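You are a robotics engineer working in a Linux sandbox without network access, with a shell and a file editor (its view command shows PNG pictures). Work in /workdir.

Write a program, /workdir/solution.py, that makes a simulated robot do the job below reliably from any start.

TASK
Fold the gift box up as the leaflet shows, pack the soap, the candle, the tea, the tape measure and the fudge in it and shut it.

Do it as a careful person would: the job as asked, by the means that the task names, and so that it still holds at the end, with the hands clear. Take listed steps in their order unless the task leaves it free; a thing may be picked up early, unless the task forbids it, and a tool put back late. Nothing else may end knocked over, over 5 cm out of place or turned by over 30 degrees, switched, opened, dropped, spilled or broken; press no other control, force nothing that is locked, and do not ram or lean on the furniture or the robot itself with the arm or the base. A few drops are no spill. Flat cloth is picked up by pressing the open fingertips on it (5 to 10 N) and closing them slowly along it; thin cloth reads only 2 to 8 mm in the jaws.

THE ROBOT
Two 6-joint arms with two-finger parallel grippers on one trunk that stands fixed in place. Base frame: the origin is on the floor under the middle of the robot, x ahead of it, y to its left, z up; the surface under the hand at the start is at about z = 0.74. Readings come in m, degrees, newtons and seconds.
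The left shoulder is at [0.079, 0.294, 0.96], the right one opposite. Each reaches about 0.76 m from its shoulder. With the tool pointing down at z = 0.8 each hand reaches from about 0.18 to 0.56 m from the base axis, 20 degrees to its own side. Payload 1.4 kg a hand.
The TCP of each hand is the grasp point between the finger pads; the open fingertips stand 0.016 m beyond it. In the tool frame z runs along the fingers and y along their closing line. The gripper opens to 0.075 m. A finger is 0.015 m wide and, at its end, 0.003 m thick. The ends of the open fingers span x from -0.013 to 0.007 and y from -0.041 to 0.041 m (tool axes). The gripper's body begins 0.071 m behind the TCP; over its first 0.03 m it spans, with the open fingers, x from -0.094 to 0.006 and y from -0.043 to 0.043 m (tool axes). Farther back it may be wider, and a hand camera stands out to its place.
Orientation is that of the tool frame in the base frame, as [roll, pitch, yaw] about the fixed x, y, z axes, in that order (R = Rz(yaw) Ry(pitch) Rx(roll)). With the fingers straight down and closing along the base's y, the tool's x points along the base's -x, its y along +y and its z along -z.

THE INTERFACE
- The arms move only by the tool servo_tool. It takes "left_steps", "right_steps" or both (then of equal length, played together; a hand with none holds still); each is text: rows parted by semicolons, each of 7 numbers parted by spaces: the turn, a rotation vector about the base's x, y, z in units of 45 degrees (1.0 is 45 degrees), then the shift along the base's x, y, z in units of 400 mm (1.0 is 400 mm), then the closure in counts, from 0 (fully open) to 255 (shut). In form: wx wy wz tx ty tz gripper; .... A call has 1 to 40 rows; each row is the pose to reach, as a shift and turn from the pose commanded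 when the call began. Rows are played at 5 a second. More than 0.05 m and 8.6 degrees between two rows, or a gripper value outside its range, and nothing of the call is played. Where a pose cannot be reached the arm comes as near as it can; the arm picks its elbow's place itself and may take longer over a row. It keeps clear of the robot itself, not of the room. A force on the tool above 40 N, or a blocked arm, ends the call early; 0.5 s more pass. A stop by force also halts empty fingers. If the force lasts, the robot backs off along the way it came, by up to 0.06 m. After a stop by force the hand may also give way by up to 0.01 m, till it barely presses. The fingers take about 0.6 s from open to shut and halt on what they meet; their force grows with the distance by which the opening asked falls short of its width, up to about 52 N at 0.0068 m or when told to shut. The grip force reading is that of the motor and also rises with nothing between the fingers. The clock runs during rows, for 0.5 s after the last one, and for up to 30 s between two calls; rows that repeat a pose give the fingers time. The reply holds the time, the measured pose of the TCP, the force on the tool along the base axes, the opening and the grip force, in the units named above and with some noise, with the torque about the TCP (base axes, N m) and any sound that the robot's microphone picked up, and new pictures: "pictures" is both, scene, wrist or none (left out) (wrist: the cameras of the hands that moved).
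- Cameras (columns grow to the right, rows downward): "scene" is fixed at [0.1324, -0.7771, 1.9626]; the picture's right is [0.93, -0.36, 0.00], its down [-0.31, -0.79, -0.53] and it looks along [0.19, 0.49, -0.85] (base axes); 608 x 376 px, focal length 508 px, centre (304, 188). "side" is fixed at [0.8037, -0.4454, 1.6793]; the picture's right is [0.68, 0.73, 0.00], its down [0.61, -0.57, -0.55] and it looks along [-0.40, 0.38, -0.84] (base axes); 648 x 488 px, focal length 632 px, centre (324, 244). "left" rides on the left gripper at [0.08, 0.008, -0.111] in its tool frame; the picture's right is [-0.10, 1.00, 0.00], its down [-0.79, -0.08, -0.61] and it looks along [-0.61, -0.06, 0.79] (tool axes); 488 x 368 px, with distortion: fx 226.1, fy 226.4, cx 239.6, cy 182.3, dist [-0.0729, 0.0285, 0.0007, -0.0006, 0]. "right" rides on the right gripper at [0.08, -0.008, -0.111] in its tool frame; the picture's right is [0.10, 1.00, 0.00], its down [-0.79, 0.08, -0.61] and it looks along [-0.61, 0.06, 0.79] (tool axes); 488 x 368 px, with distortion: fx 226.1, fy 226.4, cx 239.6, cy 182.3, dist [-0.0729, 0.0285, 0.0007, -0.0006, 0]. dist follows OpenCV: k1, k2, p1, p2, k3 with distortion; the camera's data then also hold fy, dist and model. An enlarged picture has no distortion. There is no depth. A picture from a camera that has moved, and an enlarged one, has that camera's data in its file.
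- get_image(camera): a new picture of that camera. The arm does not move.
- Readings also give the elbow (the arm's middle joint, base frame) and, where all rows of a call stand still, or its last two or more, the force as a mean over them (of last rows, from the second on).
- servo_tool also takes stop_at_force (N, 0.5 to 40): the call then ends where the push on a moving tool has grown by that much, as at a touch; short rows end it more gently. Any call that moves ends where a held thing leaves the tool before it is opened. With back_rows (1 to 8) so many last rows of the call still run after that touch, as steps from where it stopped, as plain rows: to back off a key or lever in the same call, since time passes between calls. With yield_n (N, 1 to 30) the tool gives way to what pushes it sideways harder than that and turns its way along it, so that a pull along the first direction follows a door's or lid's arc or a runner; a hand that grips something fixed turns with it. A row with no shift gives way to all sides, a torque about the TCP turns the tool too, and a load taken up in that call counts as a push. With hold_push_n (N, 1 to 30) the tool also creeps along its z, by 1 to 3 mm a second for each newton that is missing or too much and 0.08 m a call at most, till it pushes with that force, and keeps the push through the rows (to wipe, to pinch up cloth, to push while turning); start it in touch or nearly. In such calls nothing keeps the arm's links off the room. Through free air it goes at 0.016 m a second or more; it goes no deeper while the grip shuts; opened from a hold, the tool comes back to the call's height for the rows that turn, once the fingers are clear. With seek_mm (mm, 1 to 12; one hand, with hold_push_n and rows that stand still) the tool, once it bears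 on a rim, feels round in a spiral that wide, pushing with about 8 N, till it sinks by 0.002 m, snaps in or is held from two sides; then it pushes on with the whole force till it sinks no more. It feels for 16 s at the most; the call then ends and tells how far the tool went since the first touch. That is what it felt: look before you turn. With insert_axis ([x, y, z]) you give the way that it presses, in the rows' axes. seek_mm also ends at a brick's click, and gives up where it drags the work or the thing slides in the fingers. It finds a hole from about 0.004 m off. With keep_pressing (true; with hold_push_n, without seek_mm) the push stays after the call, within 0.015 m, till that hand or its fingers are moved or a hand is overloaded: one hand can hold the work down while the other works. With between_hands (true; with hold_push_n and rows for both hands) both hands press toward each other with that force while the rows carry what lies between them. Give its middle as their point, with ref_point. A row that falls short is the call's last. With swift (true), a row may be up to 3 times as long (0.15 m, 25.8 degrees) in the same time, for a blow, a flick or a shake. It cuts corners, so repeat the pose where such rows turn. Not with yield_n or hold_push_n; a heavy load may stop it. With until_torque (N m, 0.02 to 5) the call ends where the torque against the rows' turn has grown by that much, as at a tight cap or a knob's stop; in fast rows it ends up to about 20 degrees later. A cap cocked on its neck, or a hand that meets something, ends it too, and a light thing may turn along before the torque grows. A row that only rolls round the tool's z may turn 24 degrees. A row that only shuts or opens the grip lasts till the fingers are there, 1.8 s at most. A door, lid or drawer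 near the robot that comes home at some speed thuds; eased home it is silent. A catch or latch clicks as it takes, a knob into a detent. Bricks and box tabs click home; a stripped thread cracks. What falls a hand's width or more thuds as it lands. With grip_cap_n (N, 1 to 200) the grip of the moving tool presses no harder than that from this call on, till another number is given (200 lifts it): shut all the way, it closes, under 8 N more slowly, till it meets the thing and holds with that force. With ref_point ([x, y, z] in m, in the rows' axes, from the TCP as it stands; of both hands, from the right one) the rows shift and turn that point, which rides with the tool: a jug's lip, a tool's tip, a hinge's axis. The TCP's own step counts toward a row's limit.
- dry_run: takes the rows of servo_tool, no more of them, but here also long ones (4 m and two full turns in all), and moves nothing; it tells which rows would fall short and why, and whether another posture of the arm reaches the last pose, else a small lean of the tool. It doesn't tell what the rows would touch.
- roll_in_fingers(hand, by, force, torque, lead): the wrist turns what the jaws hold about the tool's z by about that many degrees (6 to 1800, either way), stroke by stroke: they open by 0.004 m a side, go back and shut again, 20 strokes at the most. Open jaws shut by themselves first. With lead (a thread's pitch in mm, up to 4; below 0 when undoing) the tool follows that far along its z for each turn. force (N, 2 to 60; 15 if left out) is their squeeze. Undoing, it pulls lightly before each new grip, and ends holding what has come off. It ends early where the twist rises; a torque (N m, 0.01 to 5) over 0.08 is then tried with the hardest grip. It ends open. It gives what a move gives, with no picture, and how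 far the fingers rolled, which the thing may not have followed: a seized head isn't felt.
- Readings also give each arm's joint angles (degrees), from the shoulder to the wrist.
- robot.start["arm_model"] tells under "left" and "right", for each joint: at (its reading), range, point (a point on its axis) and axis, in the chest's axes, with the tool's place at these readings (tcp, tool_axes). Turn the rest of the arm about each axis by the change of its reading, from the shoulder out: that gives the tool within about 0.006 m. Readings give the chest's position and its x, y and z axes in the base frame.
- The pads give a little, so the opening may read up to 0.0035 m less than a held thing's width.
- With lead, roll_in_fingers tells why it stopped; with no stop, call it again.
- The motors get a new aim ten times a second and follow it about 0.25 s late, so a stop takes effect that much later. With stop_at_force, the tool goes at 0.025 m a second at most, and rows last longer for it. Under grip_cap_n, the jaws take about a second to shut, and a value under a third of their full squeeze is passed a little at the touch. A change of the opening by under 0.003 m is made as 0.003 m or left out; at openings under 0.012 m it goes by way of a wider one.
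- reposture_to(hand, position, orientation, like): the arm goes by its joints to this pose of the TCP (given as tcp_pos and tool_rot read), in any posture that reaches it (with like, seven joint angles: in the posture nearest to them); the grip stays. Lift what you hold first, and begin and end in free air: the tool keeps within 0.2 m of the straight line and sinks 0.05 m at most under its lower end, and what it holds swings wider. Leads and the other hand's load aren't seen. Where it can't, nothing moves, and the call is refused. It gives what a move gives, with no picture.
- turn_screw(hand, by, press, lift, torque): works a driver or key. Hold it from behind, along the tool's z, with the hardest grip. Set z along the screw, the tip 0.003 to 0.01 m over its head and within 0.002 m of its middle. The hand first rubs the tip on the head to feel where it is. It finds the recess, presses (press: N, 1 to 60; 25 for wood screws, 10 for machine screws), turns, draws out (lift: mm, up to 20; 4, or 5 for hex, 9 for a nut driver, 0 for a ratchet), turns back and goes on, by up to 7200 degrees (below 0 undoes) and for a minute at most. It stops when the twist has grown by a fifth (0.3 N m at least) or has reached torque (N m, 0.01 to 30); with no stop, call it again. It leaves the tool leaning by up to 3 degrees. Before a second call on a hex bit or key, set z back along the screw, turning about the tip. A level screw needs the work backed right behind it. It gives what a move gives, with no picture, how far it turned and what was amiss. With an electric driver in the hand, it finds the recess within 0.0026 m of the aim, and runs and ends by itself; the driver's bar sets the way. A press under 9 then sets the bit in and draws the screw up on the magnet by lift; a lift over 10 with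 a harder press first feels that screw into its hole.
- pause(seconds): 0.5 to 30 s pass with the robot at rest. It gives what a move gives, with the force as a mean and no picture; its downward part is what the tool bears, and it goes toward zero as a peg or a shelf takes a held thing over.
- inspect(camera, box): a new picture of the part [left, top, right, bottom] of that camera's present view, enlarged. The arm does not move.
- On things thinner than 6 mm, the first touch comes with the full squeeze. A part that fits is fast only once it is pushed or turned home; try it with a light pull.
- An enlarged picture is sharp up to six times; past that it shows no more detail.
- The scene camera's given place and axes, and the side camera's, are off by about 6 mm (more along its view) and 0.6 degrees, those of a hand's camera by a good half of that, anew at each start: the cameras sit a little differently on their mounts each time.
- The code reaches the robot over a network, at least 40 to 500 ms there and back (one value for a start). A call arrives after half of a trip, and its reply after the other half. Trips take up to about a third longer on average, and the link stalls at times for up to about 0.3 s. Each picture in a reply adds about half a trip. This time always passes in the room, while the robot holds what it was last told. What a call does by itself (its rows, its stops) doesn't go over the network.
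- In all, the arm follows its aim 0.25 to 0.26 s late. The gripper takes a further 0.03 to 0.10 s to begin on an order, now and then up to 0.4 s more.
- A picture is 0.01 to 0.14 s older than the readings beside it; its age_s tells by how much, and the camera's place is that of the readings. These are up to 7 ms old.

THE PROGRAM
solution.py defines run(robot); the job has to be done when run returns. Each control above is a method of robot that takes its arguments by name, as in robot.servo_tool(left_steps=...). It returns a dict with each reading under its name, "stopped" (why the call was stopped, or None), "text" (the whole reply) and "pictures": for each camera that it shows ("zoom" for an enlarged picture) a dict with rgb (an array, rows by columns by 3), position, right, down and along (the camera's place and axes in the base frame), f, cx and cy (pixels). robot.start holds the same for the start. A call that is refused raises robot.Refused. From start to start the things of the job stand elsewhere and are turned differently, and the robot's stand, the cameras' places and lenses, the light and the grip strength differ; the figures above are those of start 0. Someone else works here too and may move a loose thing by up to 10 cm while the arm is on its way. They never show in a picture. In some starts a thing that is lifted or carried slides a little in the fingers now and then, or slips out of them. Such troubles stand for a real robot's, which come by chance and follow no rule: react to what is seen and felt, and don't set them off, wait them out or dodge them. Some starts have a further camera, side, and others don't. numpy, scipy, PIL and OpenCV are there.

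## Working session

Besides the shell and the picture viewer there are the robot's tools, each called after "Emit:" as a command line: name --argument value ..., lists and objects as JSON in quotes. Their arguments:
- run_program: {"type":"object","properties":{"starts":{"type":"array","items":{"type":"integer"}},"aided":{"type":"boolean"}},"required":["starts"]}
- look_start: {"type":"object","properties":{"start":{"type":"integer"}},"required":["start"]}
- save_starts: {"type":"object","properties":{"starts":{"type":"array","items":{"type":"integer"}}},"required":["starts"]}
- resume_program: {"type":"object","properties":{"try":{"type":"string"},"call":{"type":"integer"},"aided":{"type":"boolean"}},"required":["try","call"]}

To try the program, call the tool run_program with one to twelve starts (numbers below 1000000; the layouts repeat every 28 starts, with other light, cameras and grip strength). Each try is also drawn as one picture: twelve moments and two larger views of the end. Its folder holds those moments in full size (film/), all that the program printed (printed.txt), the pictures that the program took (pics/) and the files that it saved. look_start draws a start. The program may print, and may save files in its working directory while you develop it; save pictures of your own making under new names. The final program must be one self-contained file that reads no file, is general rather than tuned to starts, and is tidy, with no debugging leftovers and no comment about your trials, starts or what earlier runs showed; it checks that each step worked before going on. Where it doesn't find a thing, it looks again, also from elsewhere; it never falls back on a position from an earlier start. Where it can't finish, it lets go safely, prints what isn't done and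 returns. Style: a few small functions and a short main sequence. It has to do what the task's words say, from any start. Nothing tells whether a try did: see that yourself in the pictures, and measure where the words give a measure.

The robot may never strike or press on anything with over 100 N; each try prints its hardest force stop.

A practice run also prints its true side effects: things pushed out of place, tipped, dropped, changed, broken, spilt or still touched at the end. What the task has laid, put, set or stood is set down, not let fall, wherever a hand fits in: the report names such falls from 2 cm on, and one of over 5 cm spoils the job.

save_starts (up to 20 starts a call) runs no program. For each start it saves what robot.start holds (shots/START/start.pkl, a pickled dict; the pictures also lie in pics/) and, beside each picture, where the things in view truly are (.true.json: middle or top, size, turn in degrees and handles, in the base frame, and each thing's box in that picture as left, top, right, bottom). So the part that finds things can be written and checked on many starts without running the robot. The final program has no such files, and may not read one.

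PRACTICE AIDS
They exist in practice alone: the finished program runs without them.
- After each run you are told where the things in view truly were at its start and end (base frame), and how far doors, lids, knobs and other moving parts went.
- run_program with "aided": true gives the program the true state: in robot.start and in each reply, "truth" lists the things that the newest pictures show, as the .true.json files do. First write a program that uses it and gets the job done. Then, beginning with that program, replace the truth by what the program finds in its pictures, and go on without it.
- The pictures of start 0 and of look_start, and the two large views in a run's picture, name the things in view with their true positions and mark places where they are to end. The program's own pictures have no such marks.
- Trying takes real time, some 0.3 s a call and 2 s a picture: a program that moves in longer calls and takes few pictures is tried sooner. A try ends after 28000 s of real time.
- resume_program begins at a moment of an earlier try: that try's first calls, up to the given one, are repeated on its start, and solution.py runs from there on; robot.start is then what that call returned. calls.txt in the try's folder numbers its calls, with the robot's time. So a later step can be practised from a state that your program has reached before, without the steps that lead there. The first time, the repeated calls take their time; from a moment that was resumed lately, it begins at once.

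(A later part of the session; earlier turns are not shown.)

```bash
cd /workdir && cat dev/things.py dev/view.py dev/sight.py dev/find.py
```

```text
# ---------------------------------------------------------------- the things to pack

HEIGHT = .02


class Thing:
    """Size, corner radii, turn of symmetry, the top's colour against the wood's, grip force, and the place in the box with the hand's lean there."""

    def __init__(self, length, width, corners, alike, colour, squeeze, slot, border=0., bright=0.):
        self.length, self.width, self.corners, self.alike = length, width, np.broadcast_to(corners, 4), alike
        self.colour, self.squeeze, self.slot, self.border, self.bright = colour, squeeze, slot, border, bright
        self.radius = norm(self.outline()).max()

    def outline(self, grown=0., z=0.):
        """Evenly spaced points round the thing, so far outside it."""
        arcs = [shift(x * (self.length / 2 - r), y * (self.width / 2 - r)) @ spin('z', 90 * k + np.arange(0, 91, 30)) @ shift(r)
                for k, ((x, y), r) in enumerate(zip(((1, 1), (-1, 1), (-1, -1), (1, -1)), self.corners))]
        P = np.concatenate(arcs + arcs[:1])[:17, :2, 3]
        run = np.r_[0, np.cumsum(norm(np.diff(P, axis=0)))]
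        return vec(*(np.interp(np.linspace(0, run[-1], 32, endpoint=False), run, c) * (1 + 2 * grown / size) for c, size in zip(P.T, (self.length, self.width))), z)


THINGS = {'tape measure': Thing(.05, .048, (.02, .01, .004, .012), 90, (.04, -.85, .1, .5), 14, (.048, .003, 0, 0)),
          'candle': Thing(.054, .054, .027, 15, (-.15, .26, .09, .075), 14, (.007, .051, 90, 0), border=.004, bright=.95),
          'fudge': Thing(.072, .036, .001, 180, (.7, .22, .45, .25), 6, (.036, -.051, 0, -7)),
          'tea': Thing(.066, .048, .001, 180, (-.15, .14, .085, .07), 10, (-.04, -.045, 0, -7), bright=.85),
          'soap': Thing(.07, .045, .001, 180, (-.04, .55, .13, .18), 12, (-.049, .02, 90, 7), bright=.6)}


# ---------------------------------------------------------------- pictures


def white_balance(rgb):
    """Gains that make the table's wood come out grey."""
    smooth = cv2.blur(rgb.astype(np.float32), (7, 7)) + 1
    ratio = (smooth / smooth[..., 1:2]).reshape(-1, 3)
    wood = (ratio[:, 2] < .82 * np.percentile(ratio[:, 2], 85)) & (smooth[..., 1].ravel() > 50)
    return 1 / np.median(ratio[wood], 0)


def ramp(value, low, high):
    return np.clip((value - low) / (high - low), 0, 1)


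def camera_pose(picture):
    return pose(picture['position'], Rotation.from_matrix(np.transpose([picture[k] for k in ('right', 'down', 'along')])).as_matrix())


class View:
    """A picture with its colours sorted: how teal, how wood-coloured and how bright each pixel is."""

    def __init__(self, camera, picture, gains, q=None):
        self.camera, self.q, self.given, self.size = camera, q, camera_pose(picture), np.array(picture['rgb'].shape[1::-1])
        self.lens = np.array([[picture['f'], 0, picture['cx']], [0, picture.get('fy', picture['f']), picture['cy']], [0, 0, 1]])
        self.dist = np.array(picture.get('dist', np.zeros(5)), float)
        self.rgb = cv2.GaussianBlur(picture['rgb'].astype(np.float32) * gains, (0, 0), .7) + 2
        r, g, b = cv2.split(self.rgb)
        self.redness, self.blueness, self.green = np.log(r / g), np.log(b / g), g
        self.maps = cv2.merge([g - r, 1.38 * g - b, g])
        self.teal = ramp((g - r) / (g + 10), .25, .4)
        self.warm = ramp((1.38 * g - b) / (g + 60), .08, .16)

    def like(self, redness, blueness, red_spread, blue_spread):
        return ramp(np.hypot((self.redness - redness) / red_spread, (self.blueness - blueness) / blue_spread), 1.2, .8).astype(np.float32)

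    def showing(self, thing):
        """How much each pixel has the colour of a thing's top."""
        wood = self.green[self.like(0, 0, .1, .13) > .5]
        bright = ramp(self.green / np.median(wood), thing.bright - .25, thing.bright) if len(wood) else 1
        return cv2.GaussianBlur(cv2.morphologyEx(self.like(*thing.colour) * bright, cv2.MORPH_CLOSE, np.ones((3, 3))), (0, 0), .8)

    def project(self, C, P):
        x, y, z = np.moveaxis(apply(inv(C), P), -1, 0)
        x, y = (np.where(z > .02, v / np.maximum(z, .02), 9).clip(-9, 9) for v in (x, y))
        k1, k2, p1, p2, _ = self.dist
        r = np.minimum(x * x + y * y, 2.5)
        k = 1 + r * (k1 + r * k2)
        return vec(x * k + 2 * p1 * x * y + p2 * (r + 2 * x * x), y * k + 2 * p2 * x * y + p1 * (r + 2 * y * y)) * self.lens.diagonal()[:2] + self.lens[:2, 2]

    def rays(self, C, uv):
        xy = cv2.undistortPoints(np.float64(uv).reshape(-1, 1, 2), self.lens, self.dist)[:, 0]
        return np.c_[xy, np.ones(len(xy))] @ C[:3, :3].T


def sample(image, uv):
    """The image's values at these pixel positions; 0 outside it."""
    flat = np.zeros((1 + uv[..., 0].size // 1024, 1024, 2), np.float32)
    flat.reshape(-1, 2)[:uv[..., 0].size] = uv.reshape(-1, 2)
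    values = cv2.remap(image, flat, None, cv2.INTER_LINEAR)
    return values.reshape((-1,) + image.shape[2:])[:uv[..., 0].size].reshape(uv.shape[:-1] + image.shape[2:])


# ---------------------------------------------------------------- fitting the box, and the robot's own errors, to pictures

NAMES = list(PANELS)
STAND, SCENE, BOX, ANGLES, WOBBLE = slice(0, 3), slice(27, 33), slice(33, 36), slice(36, 36 + len(NAMES)), slice(-6, None)
OFFSET = {'left': slice(3, 9), 'right': slice(15, 21)}
MOUNT = {'left': slice(9, 15), 'right': slice(21, 27)}
SPREAD = np.r_[.015, .02, .02, ([.02, .02, .02, .04, .04, .04] + [.003, .003, .006] + [.007] * 3) * 2, [.015] * 3, [.015] * 3,
               .02, .02, 3, [.01] * len(NAMES), [.002] * 6]
RANGE = {'FW': 110, 'IW': 93, 'BW': 110, 'LID': 110}


def blank_map():
    """Which panel covers each half millimetre of the flat blank, counted from 1."""
    image = np.zeros((1400, 700), np.uint8)
    for k, name in enumerate(NAMES):
        cv2.fillPoly(image, [np.int32(np.round((np.array(PANELS[name][3]) + (175, 250)) * 2))], k + 1)
    return image


BLANK = blank_map()


def panel_at(P):
    i, j = (np.clip(np.round((P[..., k] + low) * 2000), 0, size - 1).astype(int) for k, low, size in ((1, .25, 1400), (0, .175, 700)))
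    return BLANK[i, j].astype(int) - 1


def edge_marks(step=.005):
    """Points on the panels' edges: panel, place and direction in its frame, and whether the card is cut there."""
    marks = []
    for k, name in enumerate(NAMES):
        for a, b in zip(SHAPES[name], np.roll(SHAPES[name], -1, 0)):
            n, along = int(norm(b - a) / step), (b - a) / norm(b - a)
            for p in a + np.outer((np.arange(n) + .5) / max(n, 1), b - a):
                marks.append((k, p, along, panel_at(apply(HINGES[name], p + .001 * np.cross(along, (0, 0, 1)))) < 0))
    return [np.array(part) for part in zip(*marks)]


MARK_PANEL, MARK_PLACE, MARK_ALONG, MARK_CUT = edge_marks()


def family(name):
    return [name] + [child for other in NAMES if PANELS[other][0] == name for child in family(other)]


def stand_pose(x):
    return shift(.3, 0, x[..., 0]) @ pose(R=rot('x', x[..., 1]) @ rot('y', x[..., 2])) @ shift(-.3, 0, -.74)


def panel_poses(x):
    angles = dict(zip(NAMES, np.moveaxis(x[..., ANGLES], -1, 0)))
    frames = folded({**angles, 'WT': angles['IW']})
    return planar(*np.moveaxis(x[..., BOX], -1, 0))[..., None, :, :] @ np.stack(np.broadcast_arrays(*frames.values()), -3)


class Sight:
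    """A Kalman filter on the errors of the arms and cameras, the box's place and the angles of its creases."""

    def __init__(self, start):
        self.x, self.P = np.zeros(len(SPREAD)), np.diag(SPREAD ** 2)
        self.mounts = {hand: inv(fk(hand, joints(hand, start))) @ camera_pose(start['pictures'][hand]) for hand in SIDE}

    def loosen(self, part, spread):
        self.P[part, part] += np.diag(np.broadcast_to(spread, self.x[part].shape) ** 2)

    def camera(self, view, x=None):
        x = self.x if x is None else x
        if view.camera == 'scene':
            at = pose(view.given[:3, 3] - (0, 0, .74))
            return at @ twist(x[..., SCENE] + x[..., WOBBLE] * (1, 1, 1, .3, .3, .3)) @ pose(R=view.given[:3, :3])
        q = view.q + x[..., OFFSET[view.camera]] + x[..., WOBBLE]
        return stand_pose(x) @ fk(view.camera, q) @ self.mounts[view.camera] @ twist(x[..., MOUNT[view.camera]])

    def edges(self, view, x, marks, face=None):
        """Where the marks show on the faces that look at the camera, the outward direction there, and which faces those are."""
        C, F = self.camera(view, x), panel_poses(x)
        if face is None:
            face = np.sign(((C[..., None, :3, 3] - F[..., :3, 3]) * F[..., :3, 2]).sum(-1))[..., MARK_PANEL[marks]]
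        F = F[..., MARK_PANEL[marks], :3, :]
        P, along = F[..., 3] + face[..., None] * CARD / 2 * F[..., 2], 0
        for k in (0, 1):
            P, along = P + F[..., k] * MARK_PLACE[marks, k, None], along + F[..., k] * MARK_ALONG[marks, k, None]
        uv = view.project(C, P)
        way = view.project(C, P + .001 * along) - uv
        return uv, way[..., ::-1] * (-1, 1) * (face / (norm(way) + 1e-9))[..., None], face

    def first_hit(self, view, x, uv):
        """The panel that is seen at each pixel, or -1."""
        C, F = self.camera(view, x), panel_poses(x)
        eye, rays = apply(inv(F), C[:3, 3])[:, None], view.rays(C, uv) @ F[:, :3, :3]
        depth = (np.sign(eye[..., 2]) * CARD / 2 - eye[..., 2]) / (rays[..., 2] + 1e-12)
        hits = panel_at(apply(np.array(list(HINGES.values())), eye + depth[..., None] * rays)) == np.arange(len(F))[:, None]
        return np.where((hits & (depth > 0)).any(0), np.where(hits & (depth > 0), depth, 9).argmin(0), -1)

    def in_view(self, view, x, without=()):
        """The marks where teal should be seen to end, and whether the table or only the card's cut edge lies beyond."""
        marks = np.flatnonzero(~np.isin(MARK_PANEL, [NAMES.index(name) for name in without]))
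        uv, out, face = self.edges(view, x, marks)
        cut = ((self.edges(view, x, marks, -face)[0] - uv) * out).sum(-1) * MARK_CUT[marks]
        free = self.first_hit(view, x, uv + 3 * out) < 0
        keep = (self.first_hit(view, x, uv - 1.5 * out) == MARK_PANEL[marks]) & (free | (cut > 1.2))
        keep &= ((uv > 4) & (uv < view.size - 5)).all(-1)
        return marks[keep], free[keep]

    def absorb(self, view, without=()):
        """Move the estimate till the marks lie on the picture's edges. Counts for each panel the marks that fit and those belied."""
        self.x[WOBBLE] = self.P[WOBBLE] = self.P[:, WOBBLE] = 0
        self.loosen(WOBBLE, SPREAD[WOBBLE])
        x, steps, known = self.x, np.sqrt(self.P.diagonal()) * 1e-3, np.linalg.inv(self.P)
        for shrink in (1, .7, .5, .3, .2, .1, .05, 0):
            marks, free = self.in_view(view, x, without)
            uv, out, face = self.edges(view, x, marks)
            H = ((self.edges(view, x + np.diag(steps), marks, face)[0] - uv) * out).sum(-1).T / steps
            reach = np.minimum(2 * np.sqrt((H @ self.P * H).sum(1)), 40) * shrink + 1.5
            miss, found = edge_near(view, uv, out, reach)
            step = 0 * x
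            for _ in range(4):
                weight = found / (1.2 + reach / 1.5) ** 2 / (1 + ((miss - H @ step) / (.4 + reach / 4)) ** 2)
                P = np.linalg.inv(known + H.T * weight @ H)
                step = self.x - x + P @ (H.T @ (weight * (miss + H @ (x - self.x))))
            x = x + step
        self.x, self.P = x, P
        fits = found & (abs(miss - H @ step) < 1.3)
        belied = ~fits & ((sample(view.warm, uv - 3 * out) > .7) | (free & (sample(view.teal, uv + 3 * out) > .7)))
        view.x, view.fits, view.belied = x, marks[fits], marks[belied]
        return np.array([np.bincount(MARK_PANEL[marks[which]], minlength=len(NAMES)) for which in (fits, belied)])

    def absorb_tips(self, views):
        """Learn how a hand's camera sits from where it shows the open fingertips."""
        def shown(x):
            return views[0].project(self.mounts[views[0].camera] @ twist(x[..., MOUNT[views[0].camera]]), [(.005, y, .016) for y in (-.0395, .0395)])
        image, uv = np.median([view.green for view in views], 0), shown(self.x)
        miss = ([tip_near(image, p) for p in uv] - uv).ravel()
        H = (shown(self.x + 1e-6 * np.eye(len(self.x))) - uv).reshape(-1, 4).T / 1e-6
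        trust = np.linalg.inv(H @ self.P @ H.T + .16 * np.eye(4))
        log('  tips', miss, miss @ trust @ miss)
        if miss @ trust @ miss < 40:
            gain = self.P @ H.T @ trust
            self.x, self.P = self.x + gain @ miss, self.P - gain @ H @ self.P

    def scan(self, views, name):
        """Set a crease to the angle at which the most of the edges beyond it show."""
        k, marks = ANGLES.start + NAMES.index(name), np.flatnonzero(np.isin(MARK_PANEL, [NAMES.index(part) for part in family(name)]))
        angles = np.arange(-4, RANGE.get(name, 150), .5 if name in ('IW', 'BW', 'LID') else 1)
        score = -4 * np.minimum(abs(angles - self.x[k]) / 25, 1)
        for view in views:
            X = np.tile(view.x, (len(angles), 1))
            X[:, ANGLES], X[:, k] = self.x[ANGLES], angles
            uv, out, _ = self.edges(view, X, marks)
            beyond = np.maximum(sample(view.warm, uv + out), sample(view.warm, uv + 2.5 * out))
            score += (sample(view.teal, uv - 2 * out) * beyond - sample(view.warm, uv - 2.5 * out)).sum(-1)
        self.x[k] = angles[score.argmax()]

    def expect(self, box, angles, slid):
        """Start from this guess at the box. What is known of the robot stays as it is."""
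        self.x[BOX] = *box[:2, 3], heading(box)
        self.x[ANGLES] = [(angles['WT'] + angles['IW']) / 2 if name == 'IW' else angles[name] for name in NAMES]
        self.P = np.diag(SPREAD ** 2) * 1e-4
        self.loosen(BOX, (slid, slid, 250 * slid))
        self.loosen(ANGLES, [0 if name in ('base', 'WT') else 2 if name in RANGE else 4 for name in NAMES])

    def follow(self, views, turned):
        """Fit the box by the panels that were left alone, find the turned ones, and fit it all together. True if the views bear it out."""
        P = self.P.copy()
        for view in views:
            self.absorb(view, [part for name in turned for part in family(name)])
        P[BOX, BOX] = np.diag([.003, .003, 1]) ** 2
        for _ in range(3):
            for name in turned:
                self.scan(views, name)
            self.P = P.copy()
            fits, belied = self.counts = sum(self.absorb(view) for view in views)
            turned = [name for name, good, bad in zip(NAMES, fits, belied) if bad > 4 + good / 3 and name not in ('base', 'WT')]
            if not turned:
                break
        return belied.sum() < .2 * fits.sum()


def edge_near(view, uv, out, reach):
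    """How far outward of each point teal gives way to wood or a cut edge, and whether it does within reach."""
    s = np.arange(-np.ceil(1.5 * reach.max(initial=1)) - 5, np.ceil(1.5 * reach.max(initial=1)) + 5.1, .5)
    teal, yellow, green = np.moveaxis(sample(view.maps, uv[:, None] + s[:, None] * out[:, None]), -1, 0)

    def at(values, d):
        return values[:, 10 + d:len(s) - 10 + d]
    light = at(green, -4) + 10
    drop = (at(teal, -2) - at(teal, 2)) / light
    real = (at(teal, -4) > .3 * light) & (np.max([at(yellow, d) for d in (2, 4, 6, 9)], 0) > .1 * light) & (at(green, 10) > 0)
    peak = real & (drop > .12) & (drop >= np.roll(drop, 1, 1)) & (drop >= np.roll(drop, -1, 1))
    s = s[10:-10]
    worth = np.where(peak & (abs(s) <= 1.5 * reach[:, None]), np.minimum(drop, .35) * np.exp(-(s / reach[:, None]) ** 2), 0)
    k, rows = worth.argmax(1).clip(1, len(s) - 2), np.arange(len(uv))
    a, b, c = (drop[rows, k + d] for d in (-1, 0, 1))
    return s[k] + .25 * np.clip((a - c) / np.minimum(a - 2 * b + c, -1e-6), -1, 1), worth.max(1, initial=0) > 0


def tip_near(image, uv):
    """The top of the dark wedge near a pixel."""
    X, Y = np.meshgrid(uv[0] + np.arange(-14, 14, .2), uv[1] + np.arange(-12, 20, .2))
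    patch = sample(image, vec(X, Y))
    parts = cv2.connectedComponents(np.uint8(patch < (np.percentile(patch[-25:], 8) + np.median(patch[:50])) / 2))[1]
    finger = parts == parts[-1, patch[-1].argmin()]
    top = finger.any(1).argmax()
    return X[top:top + 10][finger[top:top + 10]].mean(), Y[top, 0]


# ---------------------------------------------------------------- finding things on the table

RANDOM = np.random.default_rng(0)


def narrow(score, guesses, jitters, size):
    """The best (x, y, turn) and its score, by breeding ever closer guesses from the best ones."""
    for jitter in jitters:
        top = guesses[np.argsort(-score(planar(*guesses.T)))[:25]]
        guesses = np.vstack([top, np.repeat(top, 20, 0) + RANDOM.normal(size=(500, 3)) * (jitter, jitter, 57 * jitter / size)])
    scores = score(planar(*guesses.T))
    return guesses[scores.argmax()], scores.max()


def scatter(middle, spread, n):
    return middle + RANDOM.uniform(-1, 1, (n, 3)) * spread


def search_box(sight, views, spread):
    """The box pose that lays the most of the model's rim on teal, and how many views' worth of it that is."""
    inward = MARK_PLACE + .008 * np.cross((0, 0, 1), MARK_ALONG)
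    P = apply(inv(planar(*sight.x[BOX])) @ panel_poses(sight.x)[MARK_PANEL], inward[:, None])[::8, 0]
    shots = [(view, sight.camera(view), view.teal - view.warm) for view in views]

    def score(B):
        return sum(sample(image, view.project(C, apply(B, P))).mean(-1) for view, C, image in shots)
    return narrow(score, scatter(sight.x[BOX], spread, 10000), (.02, .01, .005, .002), .2)


def find_blank(sight, views):
    """Of the poses that single views suggest for the flat box, the one whose edges all of them bear out best."""
    found = []
    for view in views:
        trial = copy.deepcopy(sight)
        trial.x[BOX] = .45, 0, 0
        trial.x[BOX] = search_box(trial, [view], (.3, .45, 180))[0]
        fits, belied = sum(trial.absorb(other).sum(1) for other in [view] + views)
        found.append((fits - 2 * belied, *trial.x[BOX]))
    log('  blank', np.array(found)[:, 0])
    if max(found)[0] < 150:
        raise Trouble('the flat box is nowhere to be seen')
    return max(found)[1:]


def search_thing(job, views, name, xs, ys):
    """Where on the table, near a 4 mm grid, a thing's top is best filled with its colour and set off from the rest, and how well (up to 1)."""
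    thing, grid = THINGS[name], vec(*np.meshgrid(xs, ys), 0)
    shots = [(view, job.sight.camera(view), view.showing(thing)) for view in views]
    rings = np.vstack([thing.outline(grown - thing.border, z) for grown, z in ((-.002, HEIGHT), (-.006, HEIGHT), (.002, HEIGHT), (.007, HEIGHT), (.002, 0), (.007, 0))])

    def shades(P):
        return np.array([sample(mask, view.project(C, P)) for view, C, mask in shots])

    def possible(P):
        return (P[..., 0] > job.edge - .01) & (P[..., 1] > job.ends[0]) & (P[..., 1] < job.ends[1]) & (off_leaflet(job, P) > .025)

    def scores(T):
        inside, above, below = np.split(shades(apply(T, rings) + (0, 0, 1) * floor_under(job, T)[..., None, None]), 3, -1)
        return (inside - np.minimum(above, below)).mean(-1).clip(0) * possible(T[..., :3, 3])
    seen = shades(grid + (0, 0, HEIGHT)).sum(0)
    blobs = cv2.blur(seen, (9, 9)) - 1.3 * cv2.blur(seen, (23, 23)) - 99 * ~possible(grid)
    seeds = grid.reshape(-1, 3)[RANDOM.choice(np.argsort(-blobs.ravel())[:100], 600)]
    place, _ = narrow(lambda T: (scores(T) ** 2).sum(0), scatter(seeds, (.005, .005, 180), 600), (.004, .0015, .0005), thing.radius)
    return planar(*place), scores(planar(*place)).max()


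def floor_under(job, T):
    """The height of what a thing lies on: the card or the table."""
    return CARD * (panel_at((inv(job.box) @ T)[..., :3, 3]) == 0)


def on_table(sight, views, P):
    """For points of the table's plane, how many views more show wood there than something grey or white."""
    votes = 0
    for view in views:
        image = view.like(0, 0, .13, .16) - view.like(-.15, .3, .12, .11)
        image[int(.42 * len(image)):][view.green[int(.42 * len(image)):] < 75] = 0
        votes = votes + sample(image, view.project(sight.camera(view), P.reshape(-1, 3))).reshape(P.shape[:-1])
    return votes


def find_table(sight, views):
    """The table's near edge and its right and left end."""
    def start(axis, along, across):
        P = vec(*(along[:, None], across)[::1 - 2 * axis], 0)
        return along[np.argmin(np.cumsum(on_table(sight, views, P).sum(1)))]
    edge = start(0, np.arange(.1, .45, .002), np.arange(-.5, .5, .02))
    return edge, [start(1, side * np.arange(.9, .4, -.004), edge + np.arange(.04, .3, .01)) for side in (-1, 1)]


def find_leaflet(sight, views, edge):
    """The foot of the leaflet, with y away from the robot, and how well it stands out."""
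    foot = np.linspace(-.2, .2, 21)
    white, wood = vec(foot, .012, 0), np.vstack([vec(foot, -.012, 0), vec([[-.235], [.235]], np.linspace(0, .02, 6), 0).reshape(-1, 3)])

    def score(T):
        return on_table(sight, views, apply(T, wood)).clip(-1, 1).mean(-1) - on_table(sight, views, apply(T, white)).clip(-1, 1).mean(-1)
    place, fit = narrow(score, scatter((edge + .45, 0, -90), (.17, .45, 30), 6000), (.015, .006, .003), .2)
    return planar(*place), fit / 2
```

```bash
cd /workdir && cat dev/plan.py dev/look.py dev/slide.py
```

```text
# ---------------------------------------------------------------- what is in the way

BOARD = np.array([[-.2, -.46, .83], [.187, .46, .9]])
SAFE = .085
TUCKED = np.radians([0, 0, 5, -35, 0, 0])


def hand_blocks(width):
    """The hand behind its fingertips, as blocks in their frame: slices of the wedge-shaped fingers, the body, the motor and the camera."""
    d, half = np.linspace(.021, .086, 6), max(.043, width / 2 + .033)
    wedge = np.stack([vec(-.003 - .9 * d, -width / 2 - .002 - .36 * d, -d), vec(.006, width / 2 + .002 + .36 * d, .013 - d)], 1)
    return np.r_[wedge, [[(-.095, -half, -.116), (.006, half, -.086)], [(-.076, -.031, -.215), (-.014, .031, -.116)], [(.06, -.024, -.155), (.108, .024, -.115)]]]


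def hand_points(width):
    return np.array([corner for block in hand_blocks(width)[[1, 3, 6, 7, 8]] for corner in itertools.product(*block.T)])


def outside(P, block):
    return norm(np.maximum(np.maximum(block[0] - P, P - block[1]), 0))


def arm_points(arm, q, width, as_read=False):
    """Balls that stand for the fingertips, the hand and the arm up to its elbow: centres and radii."""
    F = frames(arm.hand, q) if as_read else [arm.stand @ T for T in frames(arm.hand, q + arm.offset)]
    hand = apply(F[5] @ FLANGE @ TIP, np.vstack([[(0, width / 2, -.01), (0, -width / 2, -.01)], hand_points(width)]))
    links = [apply(F[4], [(0, 0, 0), (.05, 0, 0), (0, 0, .074)]), apply(F[2], [(.18, 0, .06), (.1, 0, .06), (0, 0, 0)])]
    return np.concatenate([hand] + links, -2), np.r_[np.zeros(hand.shape[-2]), .04, .038, .05, .045, .045, .05]


def off_leaflet(job, P):
    u, v, z = np.moveaxis(apply(inv(job.leaflet), P), -1, 0)
    return np.maximum(abs(u) - .22, .3 * z - v)


def off_things(job, P):
    """How far points lie from the things on the table, where they are low enough to meet them."""
    gap = np.ones(P.shape[:-1])
    for name, T in job.things.items():
        gap = np.minimum(gap, norm(P[..., :2] - T[:2, 3]) - THINGS[name].radius)
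    return np.where(P[..., 2] < .026, gap, 1)


def room(job, hand, q, width):
    """How far the arm keeps from the robot's board and the leaflet; below 0 too where it meets the table or a thing."""
    P, r = arm_points(job.arms[hand], q, width)
    gap = (off_leaflet(job, P) - .015 - r).min(-1)
    near = (P[..., 0] - r).min(-1) < BOARD[1, 0] + .05
    gap[near] = np.minimum(gap[near], (outside(arm_points(job.arms[hand], q[near], width, True)[0], BOARD) - r).min(-1))
    gap[gap <= 0] = -1
    return np.where(((P[..., 2] - r)[..., 2:].min(-1) < .002) | (off_things(job, P[..., 2:-6, :]).min(-1) < 0), -1, gap)


def between_arms(job, q):
    (A, ra), (B, rb) = (arm_points(job.arms[hand], q[hand], job.arms[hand].width) for hand in SIDE)
    return (norm(A[..., :, None, :] - B[..., None, :, :]) - ra[:, None] - rb).min((-1, -2))


def ease(job, hand, T, width=.03, force=0):
    """How freely the arm takes these poses and presses down there: the degrees left to its joints, or 2 mm of room for each."""
    q = job.arms[hand].solve(T)
    score = leeway(q)
    able = score > 0
    score[able] = np.minimum(score[able], room(job, hand, q[able], width) / .002 + 4)
    if force:
        give, strain = giving(hand, q[able], down(force))
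        score[able] = np.minimum(score[able], np.minimum(leeway(q[able] + give) + 2, 60 * (1.1 - strain)))
    return score


def clear_of_box(T, width, points):
    P = apply(inv(T), points)
    return min(outside(P, block).min() for block in hand_blocks(width))


def travel(job, hand, T, width=None, height=SAFE):
    """Go by the joints to a pose in free air, high over the table on the way and tucked in if need be."""
    arm = job.arms[hand]
    start, end = arm.solve(arm.goal), arm.solve(T)
    width = arm.width if width is None else width
    routes = []
    for via in ([], [np.r_[(start[0] + end[0]) / 2, TUCKED[1:]]], [np.r_[start[0], TUCKED[1:]], np.r_[end[0], TUCKED[1:]]]):
        stops = [start] + via + [end]
        Q = np.vstack([start] + [np.linspace(a, b, 2 + int(abs(b - a).max() / .1))[1:] for a, b in zip(stops, stops[1:])])
        for _ in range(12):
            P, r = arm_points(arm, Q, WIDE)
            Q[(P[..., 2] - r).min(-1) < height, 1] -= .025
        other = job.arms[OTHER[hand]]
        gap = np.minimum(room(job, hand, Q, WIDE), between_arms(job, {hand: Q, other.hand: other.q}) - .02)
        routes.append((min(gap.min(), gap[0], gap[-1], .03) - min(gap[0], gap[-1], .03) - .002 * len(via), Q))
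    Q = max(routes, key=lambda route: route[0])[1]
    arm.trim = FREE
    job.play(hand, [(P, width, FREE) for P in arm.place(Q)] + [(T, width, FREE)])


def out_of_sight(arm, eye):
    """The swing to its side at which the tucked arm hides the least of the table from a camera."""
    swings = SIDE[arm.hand] * np.radians(np.arange(60, 121, 15))
    P, r = arm_points(arm, vec(swings, *TUCKED[1:]), WIDE)
    rays = vec(*np.meshgrid(np.linspace(.25, .6, 8), np.linspace(-.3, .3, 13)), 0).reshape(-1, 1, 1, 3) - eye
    hidden = (norm(np.cross(rays, P - eye)) / norm(rays) < r + .02).any(-1).mean(0)
    return swings[np.argmin(hidden + .1 * abs(swings))]


def rest(job, hand):
    arm = job.arms[hand]
    if arm.push.any():
        back_off(job, hand)
    T = arm.place(np.r_[job.aside[hand], TUCKED[1:]])
    if apart(T, arm.goal)[0] > .01:
        travel(job, hand, T)


def back_off(job, hand, width=None, by=0.):
    """Let off any push, open the jaws so far, draw them back and lift them over the box."""
    arm = job.arms[hand]
    width = arm.width if width is None else width
    easing = [(arm.goal, arm.width, arm.push * part) for part in (.6, .3, 0)] + [(arm.goal, width, FREE)]
    out = arm.goal @ shift(z=-by)
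    above = shift(z=max(0, .07 - out[2, 3] + width / 2 * abs(out[2, 1]))) @ out
    job.play(hand, easing + job.line(hand, out, above, step=.015, width=width), grip_cap_n=200)


@contextlib.contextmanager
def attempt(job, hand, turned=(), slid=.008):
    """Try a move on the box. If the robot is stopped in it, lift the hands clear. Then see what it did."""
    try:
        yield
    except Trouble as trouble:
        log('trying again:', str(trouble)[:60])
        for own, arm in job.arms.items():
            if arm.goal[2, 3] < .065:
                back_off(job, own, min(WIDE, job.opening(own) + .015))
    look_at_box(job, hand, turned, slid)


def upright(hand, p, yaw=None, lean=0., most=35, steady=False):
    """Fingers down on points p, leaning back toward the shoulder as far as the reach asks for; if steady, alike along a track."""
    d = p[..., :2] - SHOULDER[hand][:2]
    way = np.degrees(np.arctan2(d[..., 1], d[..., 0]))
    lean = np.clip((norm(d) - .43 + .5 * p[..., 2]) * 250, lean, most)
    lean = lean.max(0) if steady else lean
    return pose(p) @ spin('z', way) @ spin('y', -lean) @ spin('z', 0 if yaw is None else yaw - way) @ DOWN


# ---------------------------------------------------------------- where to have the box for a step


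class Way:
    """One way to do a step: a hand, its key poses for any box poses, and the box's points that need the table under them."""

    def __init__(self, hand, poses, width=.03, cost=0., rests=(BALANCE,), forces=(), **how):
        self.hand, self.width, self.cost, self.rests, self.forces = hand, width, cost, rests, forces
        self.poses = poses if callable(poses) else lambda B: B[..., None, :, :] @ poses
        self.__dict__.update(how)

    def score(self, job, B):
        able = np.flatnonzero(apply(B, self.rests)[..., 0].min(-1) > job.edge + .025)
        T = self.poses(B[able])
        for k in range(T.shape[1]):
            reached = leeway(job.arms[self.hand].solve(T[:, k])) > 0
            able, T = able[reached], T[reached]
        score = np.full(len(B), -99.)
        if len(able):
            eases = [ease(job, self.hand, P, self.width, force) for P, force in itertools.zip_longest(np.moveaxis(T, 1, 0), self.forces)]
            score[able] = np.where(np.min(eases, 0) > 0, np.min(eases, 0).clip(max=20) - self.cost, -99)
        return score


def imagined(job, **angles):
    """The job as it will be when these creases are folded."""
    job = copy.copy(job)
    job.angles = {**job.angles, **angles}
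    return job


def best(job, ways):
    if not ways:
        raise Trouble('no way to do the next step')
    scores = [way.score(job, job.box[None])[0] for way in ways]
    return ways[np.argmax(scores)], max(scores)


def on_the_way(A, B, n=8, part=1):
    """Box poses from A to each of B, turning about the box's balance point."""
    t = np.linspace(0, part, n + 1)
    a, b = apply(A, BALANCE), apply(B, BALANCE)[..., None, :]
    p = a + t[:, None] * (b - a)
    return planar(p[..., 0], p[..., 1], heading(A) + t * wrap(heading(B) - heading(A))[..., None]) @ shift(y=-BALANCE[1])


def lies_well(job, B):
    P = apply(B, rim(job.angles, .06))
    return ((apply(B, BALANCE)[..., 0] > job.edge + .045) & (off_leaflet(job, P).min(-1) > .03)
            & (off_things(job, P * (1, 1, 0)).min(-1) > .015) & (P[..., 0].min(-1) > .08) & (P[..., 1].min(-1) > job.ends[0]) & (P[..., 1].max(-1) < job.ends[1]))


def in_both_hands_reach(job, B):
    base, lid = apply(B, (0, 0, 0)), apply(B, (0, .227, 0))
    return (norm((base - SHOULDER[job.front])[..., :2]) < .61) & (norm((lid - SHOULDER[OTHER[job.front]])[..., :2]) < .63) & (lid[..., 0] > job.edge + .01)


def find_spot(job, steps):
    """The box pose near the present one that suits all these steps best, as do the poses round it, and how well."""
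    x, y, turn = np.meshgrid(job.edge + np.arange(.04, .33, .018), np.arange(-.3, .31, .025), job.square + np.arange(-80, 81, 8))
    B = planar(x.ravel(), y.ravel(), turn.ravel()) @ shift(y=-BALANCE[1])
    grips = wall_grips(job)
    score = np.where(True if grips else in_both_hands_reach(job, B), np.full(len(B), 12.), -99)
    score[score > 0] -= 99 * ~lies_well(job, B[score > 0])
    for ways in steps + [grips] * bool(grips):
        top = np.full(len(B), -99.)
        for way in sorted(ways, key=lambda way: way.cost):
            left = (score > 0) & (top < np.minimum(score, 20 - way.cost))
            top[left] = np.maximum(top[left], way.score(job, B[left]))
        score = np.minimum(score, top)
    around = minimum_filter(score.clip(-3).reshape(x.shape), footprint=generate_binary_structure(3, 1)).ravel()
    score = np.where(score > 0, (score + around) / 2, -99)
    far = norm(apply(B, BALANCE) - apply(job.box, BALANCE)) + abs(wrap(heading(B) - heading(job.box))) * .003
    top = np.argsort(20 * far - score)[:200]
    k = top[np.argmax((score - 20 * far)[top] - 50 * ~lies_well(job, on_the_way(job.box, B[top])[:, 3:]).all(-1))]
    return B[k], score[k]


# ---------------------------------------------------------------- looking


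def picture(job, camera, about=None):
    """A new view from a camera; of the scene camera, enlarged round these points if any are given."""
    if about is None:
        shot = job.robot.get_image(camera=camera)['pictures'][camera]
    else:
        uv = job.scene.project(job.sight.camera(job.scene), about)
        corners = np.clip([uv.min(0) - 12, uv.max(0) + 12], 0, job.scene.size).ravel()
        shot = job.robot.inspect(camera=camera, box=[int(v) for v in corners])['pictures']['zoom']
    if camera not in job.gains:
        job.gains[camera] = white_balance(shot['rgb'])
    view = View(camera, shot, job.gains[camera])
    if camera in SIDE:
        view.q = ik(camera, view.given @ inv(job.sight.mounts[camera])) + job.arms[camera].bent() - job.arms[camera].q
    keep_view(job, view, shot)
    return view


def swing_arms(job, swings):
    """Swing both arms, tucked up high, to these angles of their first joints."""
    job.play_together({hand: [(T, WIDE, FREE) for T in arm.place(np.linspace(arm.solve(arm.goal), np.r_[swings[hand], np.radians([0, -8, -6, 0, 0])], 7))]
                       for hand, arm in job.arms.items()})


def calibrate(job, view):
    """Learn from a view of the flat blank how the arm and the camera are off. If the blank has been moved, it is sought anew."""
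    sight = job.sight
    before = sight.x.copy(), sight.P.copy()
    for lost in (False, True):
        if lost:
            sight.x[BOX] = search_box(sight, [view], (.15, .15, 40))[0]
            sight.loosen(BOX, (.02, .02, 3))
        fits, belied = sight.absorb(view).sum(1)
        log('  cal', view.camera, fits, belied, sight.x[BOX], 'wob', np.round(sight.x[WOBBLE] * 1000, 1))
        if belied <= .15 * fits:
            break
        sight.x, sight.P = before[0].copy(), before[1].copy()
    job.box = planar(*sight.x[BOX])
    for hand, arm in job.arms.items():
        arm.correct(stand_pose(sight.x), sight.x[OFFSET[hand]].copy())


def viewpoints(job, hand, view, count=6):
    """Hand poses, as unlike each other as can be, from which the camera sees much of the blank's edge."""
    arm, n = job.arms[hand], 3000
    p = apply(job.box, BALANCE) + RANDOM.uniform((-.3, -.35, .085), (.1, .35, .17), (n, 3))
    T = upright(hand, p) @ spin('x', RANDOM.uniform(-30, 30, n)) @ spin('y', RANDOM.uniform(-25, 25, n)) @ spin('z', RANDOM.uniform(-100, 100, n))
    T = T[ease(job, hand, T, WIDE) > 9]
    uv = view.project(T @ inv(TIP) @ job.sight.mounts[hand], apply(job.box, rim(job.angles))[panel_at(rim(job.angles) * 1.04) < 0])
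    shown = ((uv > 10) & (uv < (478, 165))).all(-1).sum(-1)
    T = T[shown >= .55 * shown.max()]
    q, chosen = arm.solve(T), [0]
    for _ in range(count):
        chosen.append(norm((q[:, None] - q[chosen]) * (1.5, 2, 2, 1.5, 1.5, 1)).min(1).argmax())
    chosen, here = chosen[1:], arm.q
    while chosen:
        k = chosen.pop(abs(q[chosen] - here).max(1).argmin())
        here = q[k]
        yield T[k]


def look_round(job):
    """Views of the whole table: from both hands, high up, and from the scene camera with the arms out of its way."""
    views = []
    for degrees in (5, -32, 45):
        swing_arms(job, {hand: np.radians(side * degrees) for hand, side in SIDE.items()})
        views += [picture(job, hand) for hand in SIDE]
    swing_arms(job, job.aside)
    job.scene = picture(job, 'scene')
    return [job.scene] + views


def search_table(job, views, name):
    T, fit = search_thing(job, views, name, job.edge + np.arange(-.02, .65, .004), np.arange(*job.ends, .004))
    log('  found', name, I_(T[:2, 3] * 1000), '%.0f fit %.2f' % (heading(T), fit))
    if fit < .4:
        raise Trouble('the %s is nowhere to be seen' % name)
    return T


def survey(job):
    """Find the blank, the table, the leaflet and the things, and calibrate both arms on the blank."""
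    sight, views = job.sight, look_round(job)
    sight.x[BOX] = find_blank(sight, views[:5])
    for view in views[:5]:
        calibrate(job, view)
    for hand in SIDE:
        job.edge, job.ends = find_table(sight, views[1:])
        job.leaflet, _ = find_leaflet(sight, views[1:5], job.edge)
        own = [view for view in views if view.camera == hand]
        for T in viewpoints(job, hand, own[0]):
            travel(job, hand, T)
            own.append(picture(job, hand))
            calibrate(job, own[-1])
        sight.absorb_tips(own)
        rest(job, hand)
    calibrate(job, picture(job, 'scene', apply(job.box, rim(job.angles))))
    sight.x[WOBBLE] = 0
    job.things = {name: search_table(job, views, name) for name in THINGS}
    job.square = 180 if abs(heading(job.box)) > 90 else 0
    job.front = 'left' if job.square else 'right'


def look_at_box(job, hand, turned=(), slid=.008):
    """See where the box is and how it is folded, after a move that was to turn these panels and may have slid it so far."""
    sight = job.sight
    views = [picture(job, 'scene', apply(job.box, rim(job.angles))), picture(job, hand)]
    sight.expect(job.box, job.angles, slid)
    if slid > .01:
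        sight.x[BOX] = search_box(sight, views[:1], (2 * slid, 2 * slid, 15))[0]
    job.seen = sight.follow(views, turned)
    sight.x[WOBBLE] = 0
    job.box = planar(*sight.x[BOX])
    job.angles.update(zip(NAMES, sight.x[ANGLES]), WT=sight.x[ANGLES][NAMES.index('IW')])


def look_for(job, name, hand):
    """See where a thing is now. True if the hand could stay where it is, False if the thing had to be sought from all round."""
    before, near = job.things[name], np.arange(-.14, .14, .004)
    views = [picture(job, hand)]
    if job.arms[hand].goal[2, 2] > -.9:
        views.append(picture(job, 'scene', apply(before, THINGS[name].outline(.11))))
    T, fit = search_thing(job, views, name, before[0, 3] + near, before[1, 3] + near)
    log('  sees %.2f' % fit)
    if fit < .55:
        for own in SIDE:
            rest(job, own)
        T = search_table(job, look_round(job), name)
    job.things[name] = planar(*T[:2, 3], heading(before) + wrap(heading(T) - heading(before), THINGS[name].alike) * (THINGS[name].alike > 15))
    return fit >= .55


# ---------------------------------------------------------------- sliding the box about

SLACK = .012
PRESS_POINTS = ([('base', x, y) for x in (-.04, 0, .04) for y in (-.045, 0, .045)]
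                + [('LID', x, y) for x in (-.04, 0, .04) for y in (.03, .085, .13)]
                + [(name, x, .025) for name in ('FW', 'IW', 'LF') for x in (-.045, .045)])


def press_points(job):
    """Points of the box that lie flat on the table, in its frame."""
    frames = folded(job.angles)
    P = np.array([apply(frames[name], (x, y, CARD / 2)) for name, x, y in PRESS_POINTS if frames[name][2, 2] > .998])
    return P[off_things(job, apply(job.box, P)) > .01]


def plan_drag(job, path):
    """A point for each hand to press on, and how many poses of the path they can lead the box through."""
    points = press_points(job)
    P = apply(path, points)
    raised = rim(job.angles)
    raised = raised[raised[:, 2] > .012]
    able, q = {}, {}
    for hand, arm in job.arms.items():
        T = upright(hand, P, most=40, steady=True)
        q[hand] = arm.solve(T)
        able[hand] = np.minimum(ease(job, hand, T, 0, 15), ease(job, hand, shift(z=.06) @ T, 0)) - 99 * (P[..., 0] < job.edge + .02)
        if len(raised):
            able[hand] -= 99 * np.array([[clear_of_box(tip, 0, apply(B, raised)) < .008 for tip in tips] for B, tips in zip(path, T)])
    gap = between_arms(job, {'left': q['left'][:, :, None], 'right': q['right'][:, None]})
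    score = np.minimum(np.minimum(able['left'][:, :, None], able['right'][:, None]), (gap - .03) / .003)
    span = norm(points[:, None] - points)
    score = np.minimum.accumulate(score - 99 * (span < .15))
    n = (score > 1).sum(0)
    i, j = np.unravel_index(np.argmax(10 * n + .5 * np.where(score > 1, score, 10).min(0).clip(0, 10) + 12 * span.clip(0, .3)), n.shape)
    return {'left': points[i], 'right': points[j]}, n[i, j]


def drag(job, tracks, force=16):
    """Press shut fingertips on something flat and lead them along their tracks: they grip it better than the table does."""
    poses = {hand: upright(hand, P, most=40, steady=True) for hand, P in tracks.items()}
    for hand in sorted(poses, key=lambda hand: apart(job.arms[hand].goal, poses[hand][0])[0]):
        travel(job, hand, shift(z=.07) @ poses[hand][0], 0)
        job.move(hand, shift(z=.008) @ poses[hand][0], step=.02)
    paths = {}
    for hand, T in poses.items():
        way = np.gradient(tracks[hand], axis=0)
        pulls = np.c_[.47 * force * way / (norm(way)[:, None] + .0005), 0 * way]
        paths[hand] = ([(T[0], 0, push) for push in [FREE] + job.arms[hand].pressing(T[0], down(force))]
                       + [(P, 0, down(force) + pull) for P, pull in zip(T, pulls)] + [(T[-1], 0, down(force) + pulls[-1])] * 2
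                       + [(T[-1], 0, down(force) * part) for part in (1, .6, .3, 0)]
                       + [(shift(z=z) @ T[-1], 0, FREE) for z in (.01, .03, .05, .07)])
    job.play_together(paths)


def wall_grips(job):
    """The ways to hold the box by a wall that stands."""
    ways, frames = [], folded(job.angles)
    for name in ('RS', 'LS', 'FW'):
        if job.angles[name] > 70 and (name != 'FW' or tilt(job, 'IW') > 170):
            card = rim(job.angles, .01, without=[name, 'WT', 'IW'])
            for along, yaw, slant in itertools.product((-.05, 0, .05), (0, 180), (-15, 0, 15, 30)):
                T = frames[name] @ shift(along, .029, .0035 * (name == 'FW')) @ spin('x', 90) @ spin('z', yaw) @ spin('y', slant)
                if clear_of_box(T, .04, card) > .005:
                    ways += [Way(hand, np.array([T, shift(z=.05) @ T]), .04, abs(slant) * .05) for hand in SIDE]
    return ways


def lead_by_wall(job, way, spot):
    hand = way.hand
    T = way.poses(on_the_way(job.box, spot, 3 + int((apart(job.box, spot) / (.015, .05)).max())))
    rest(job, OTHER[hand])
    travel(job, hand, T[0, 1], way.width, height=.075)
    job.move(hand, T[0, 0], step=.015)
    job.play(hand, [(T[0, 0], 0, FREE)] * 5 + [(P, 0, FREE) for P in T[:, 0]] + [(T[-1, 0], 0, FREE)] * 2, grip_cap_n=200); note(job, 'led')
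    job.box = spot
    back_off(job, hand, .03)


def slide_box(job, spot):
    """Slide the box toward the spot as far as one hold goes: by a wall if one stands, else pressed down by both hands."""
    path = on_the_way(job.box, spot, 10)
    scores = {way: np.minimum.accumulate(way.score(job, path)) for way in wall_grips(job)}
    way = max(scores, key=lambda way: (scores[way] > 1).sum() + .1 * scores[way].clip(0, 9).mean(), default=None)
    if way and (n := (scores[way] > 1).sum()) > 2:
        log('lead %d/11 by' % n, way.hand, I_(way.poses(np.eye(4))[0, :3, 3] * 1000))
        with attempt(job, way.hand, slid=.012):
            lead_by_wall(job, way, path[n - 1])
        return
    points, n = plan_drag(job, path)
    log('drag %d/11 by' % n, *[I_(p[:2] * 1000) for p in points.values()])
    if n < 2:
        raise Trouble('no hold to slide the box by')
    for hand in SIDE:
        rest(job, hand)
    far = max(norm(apply(path[n - 1], p) - apply(path[0], p)) for p in points.values())
    path, job.box = on_the_way(job.box, path[n - 1], 3 + int(far / .008), 1 + SLACK / (far + .003)), path[n - 1]
    with attempt(job, 'left', slid=.02):
        drag(job, {hand: apply(path, p) for hand, p in points.items()})


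def arrange(job, steps, later=list):
    """Have the box where these steps can be done, if possible the later ones too, and return the way for each."""
    spot = None
    for _ in range(7):
        ways, scores = zip(*(best(job, ways) for ways in steps()))
        if min(scores) > (5 if spot is None else 2):
            return ways
        if spot is None:
            spot, score = find_spot(job, steps() + later())
            if score < 4:
                spot, score = max((spot, score + 3), find_spot(job, steps()), key=lambda found: found[1])
            log('spot %s %.0f score %.1f (here %.1f)' % (spot[:2, 3].round(3), heading(spot), score, min(scores)))
            if score < min(scores) + 2 and min(scores) > 0:
                return ways
            if score < 0:
                break
        slide_box(job, spot)
    raise Trouble('found no place for the box that suits the next step')
```

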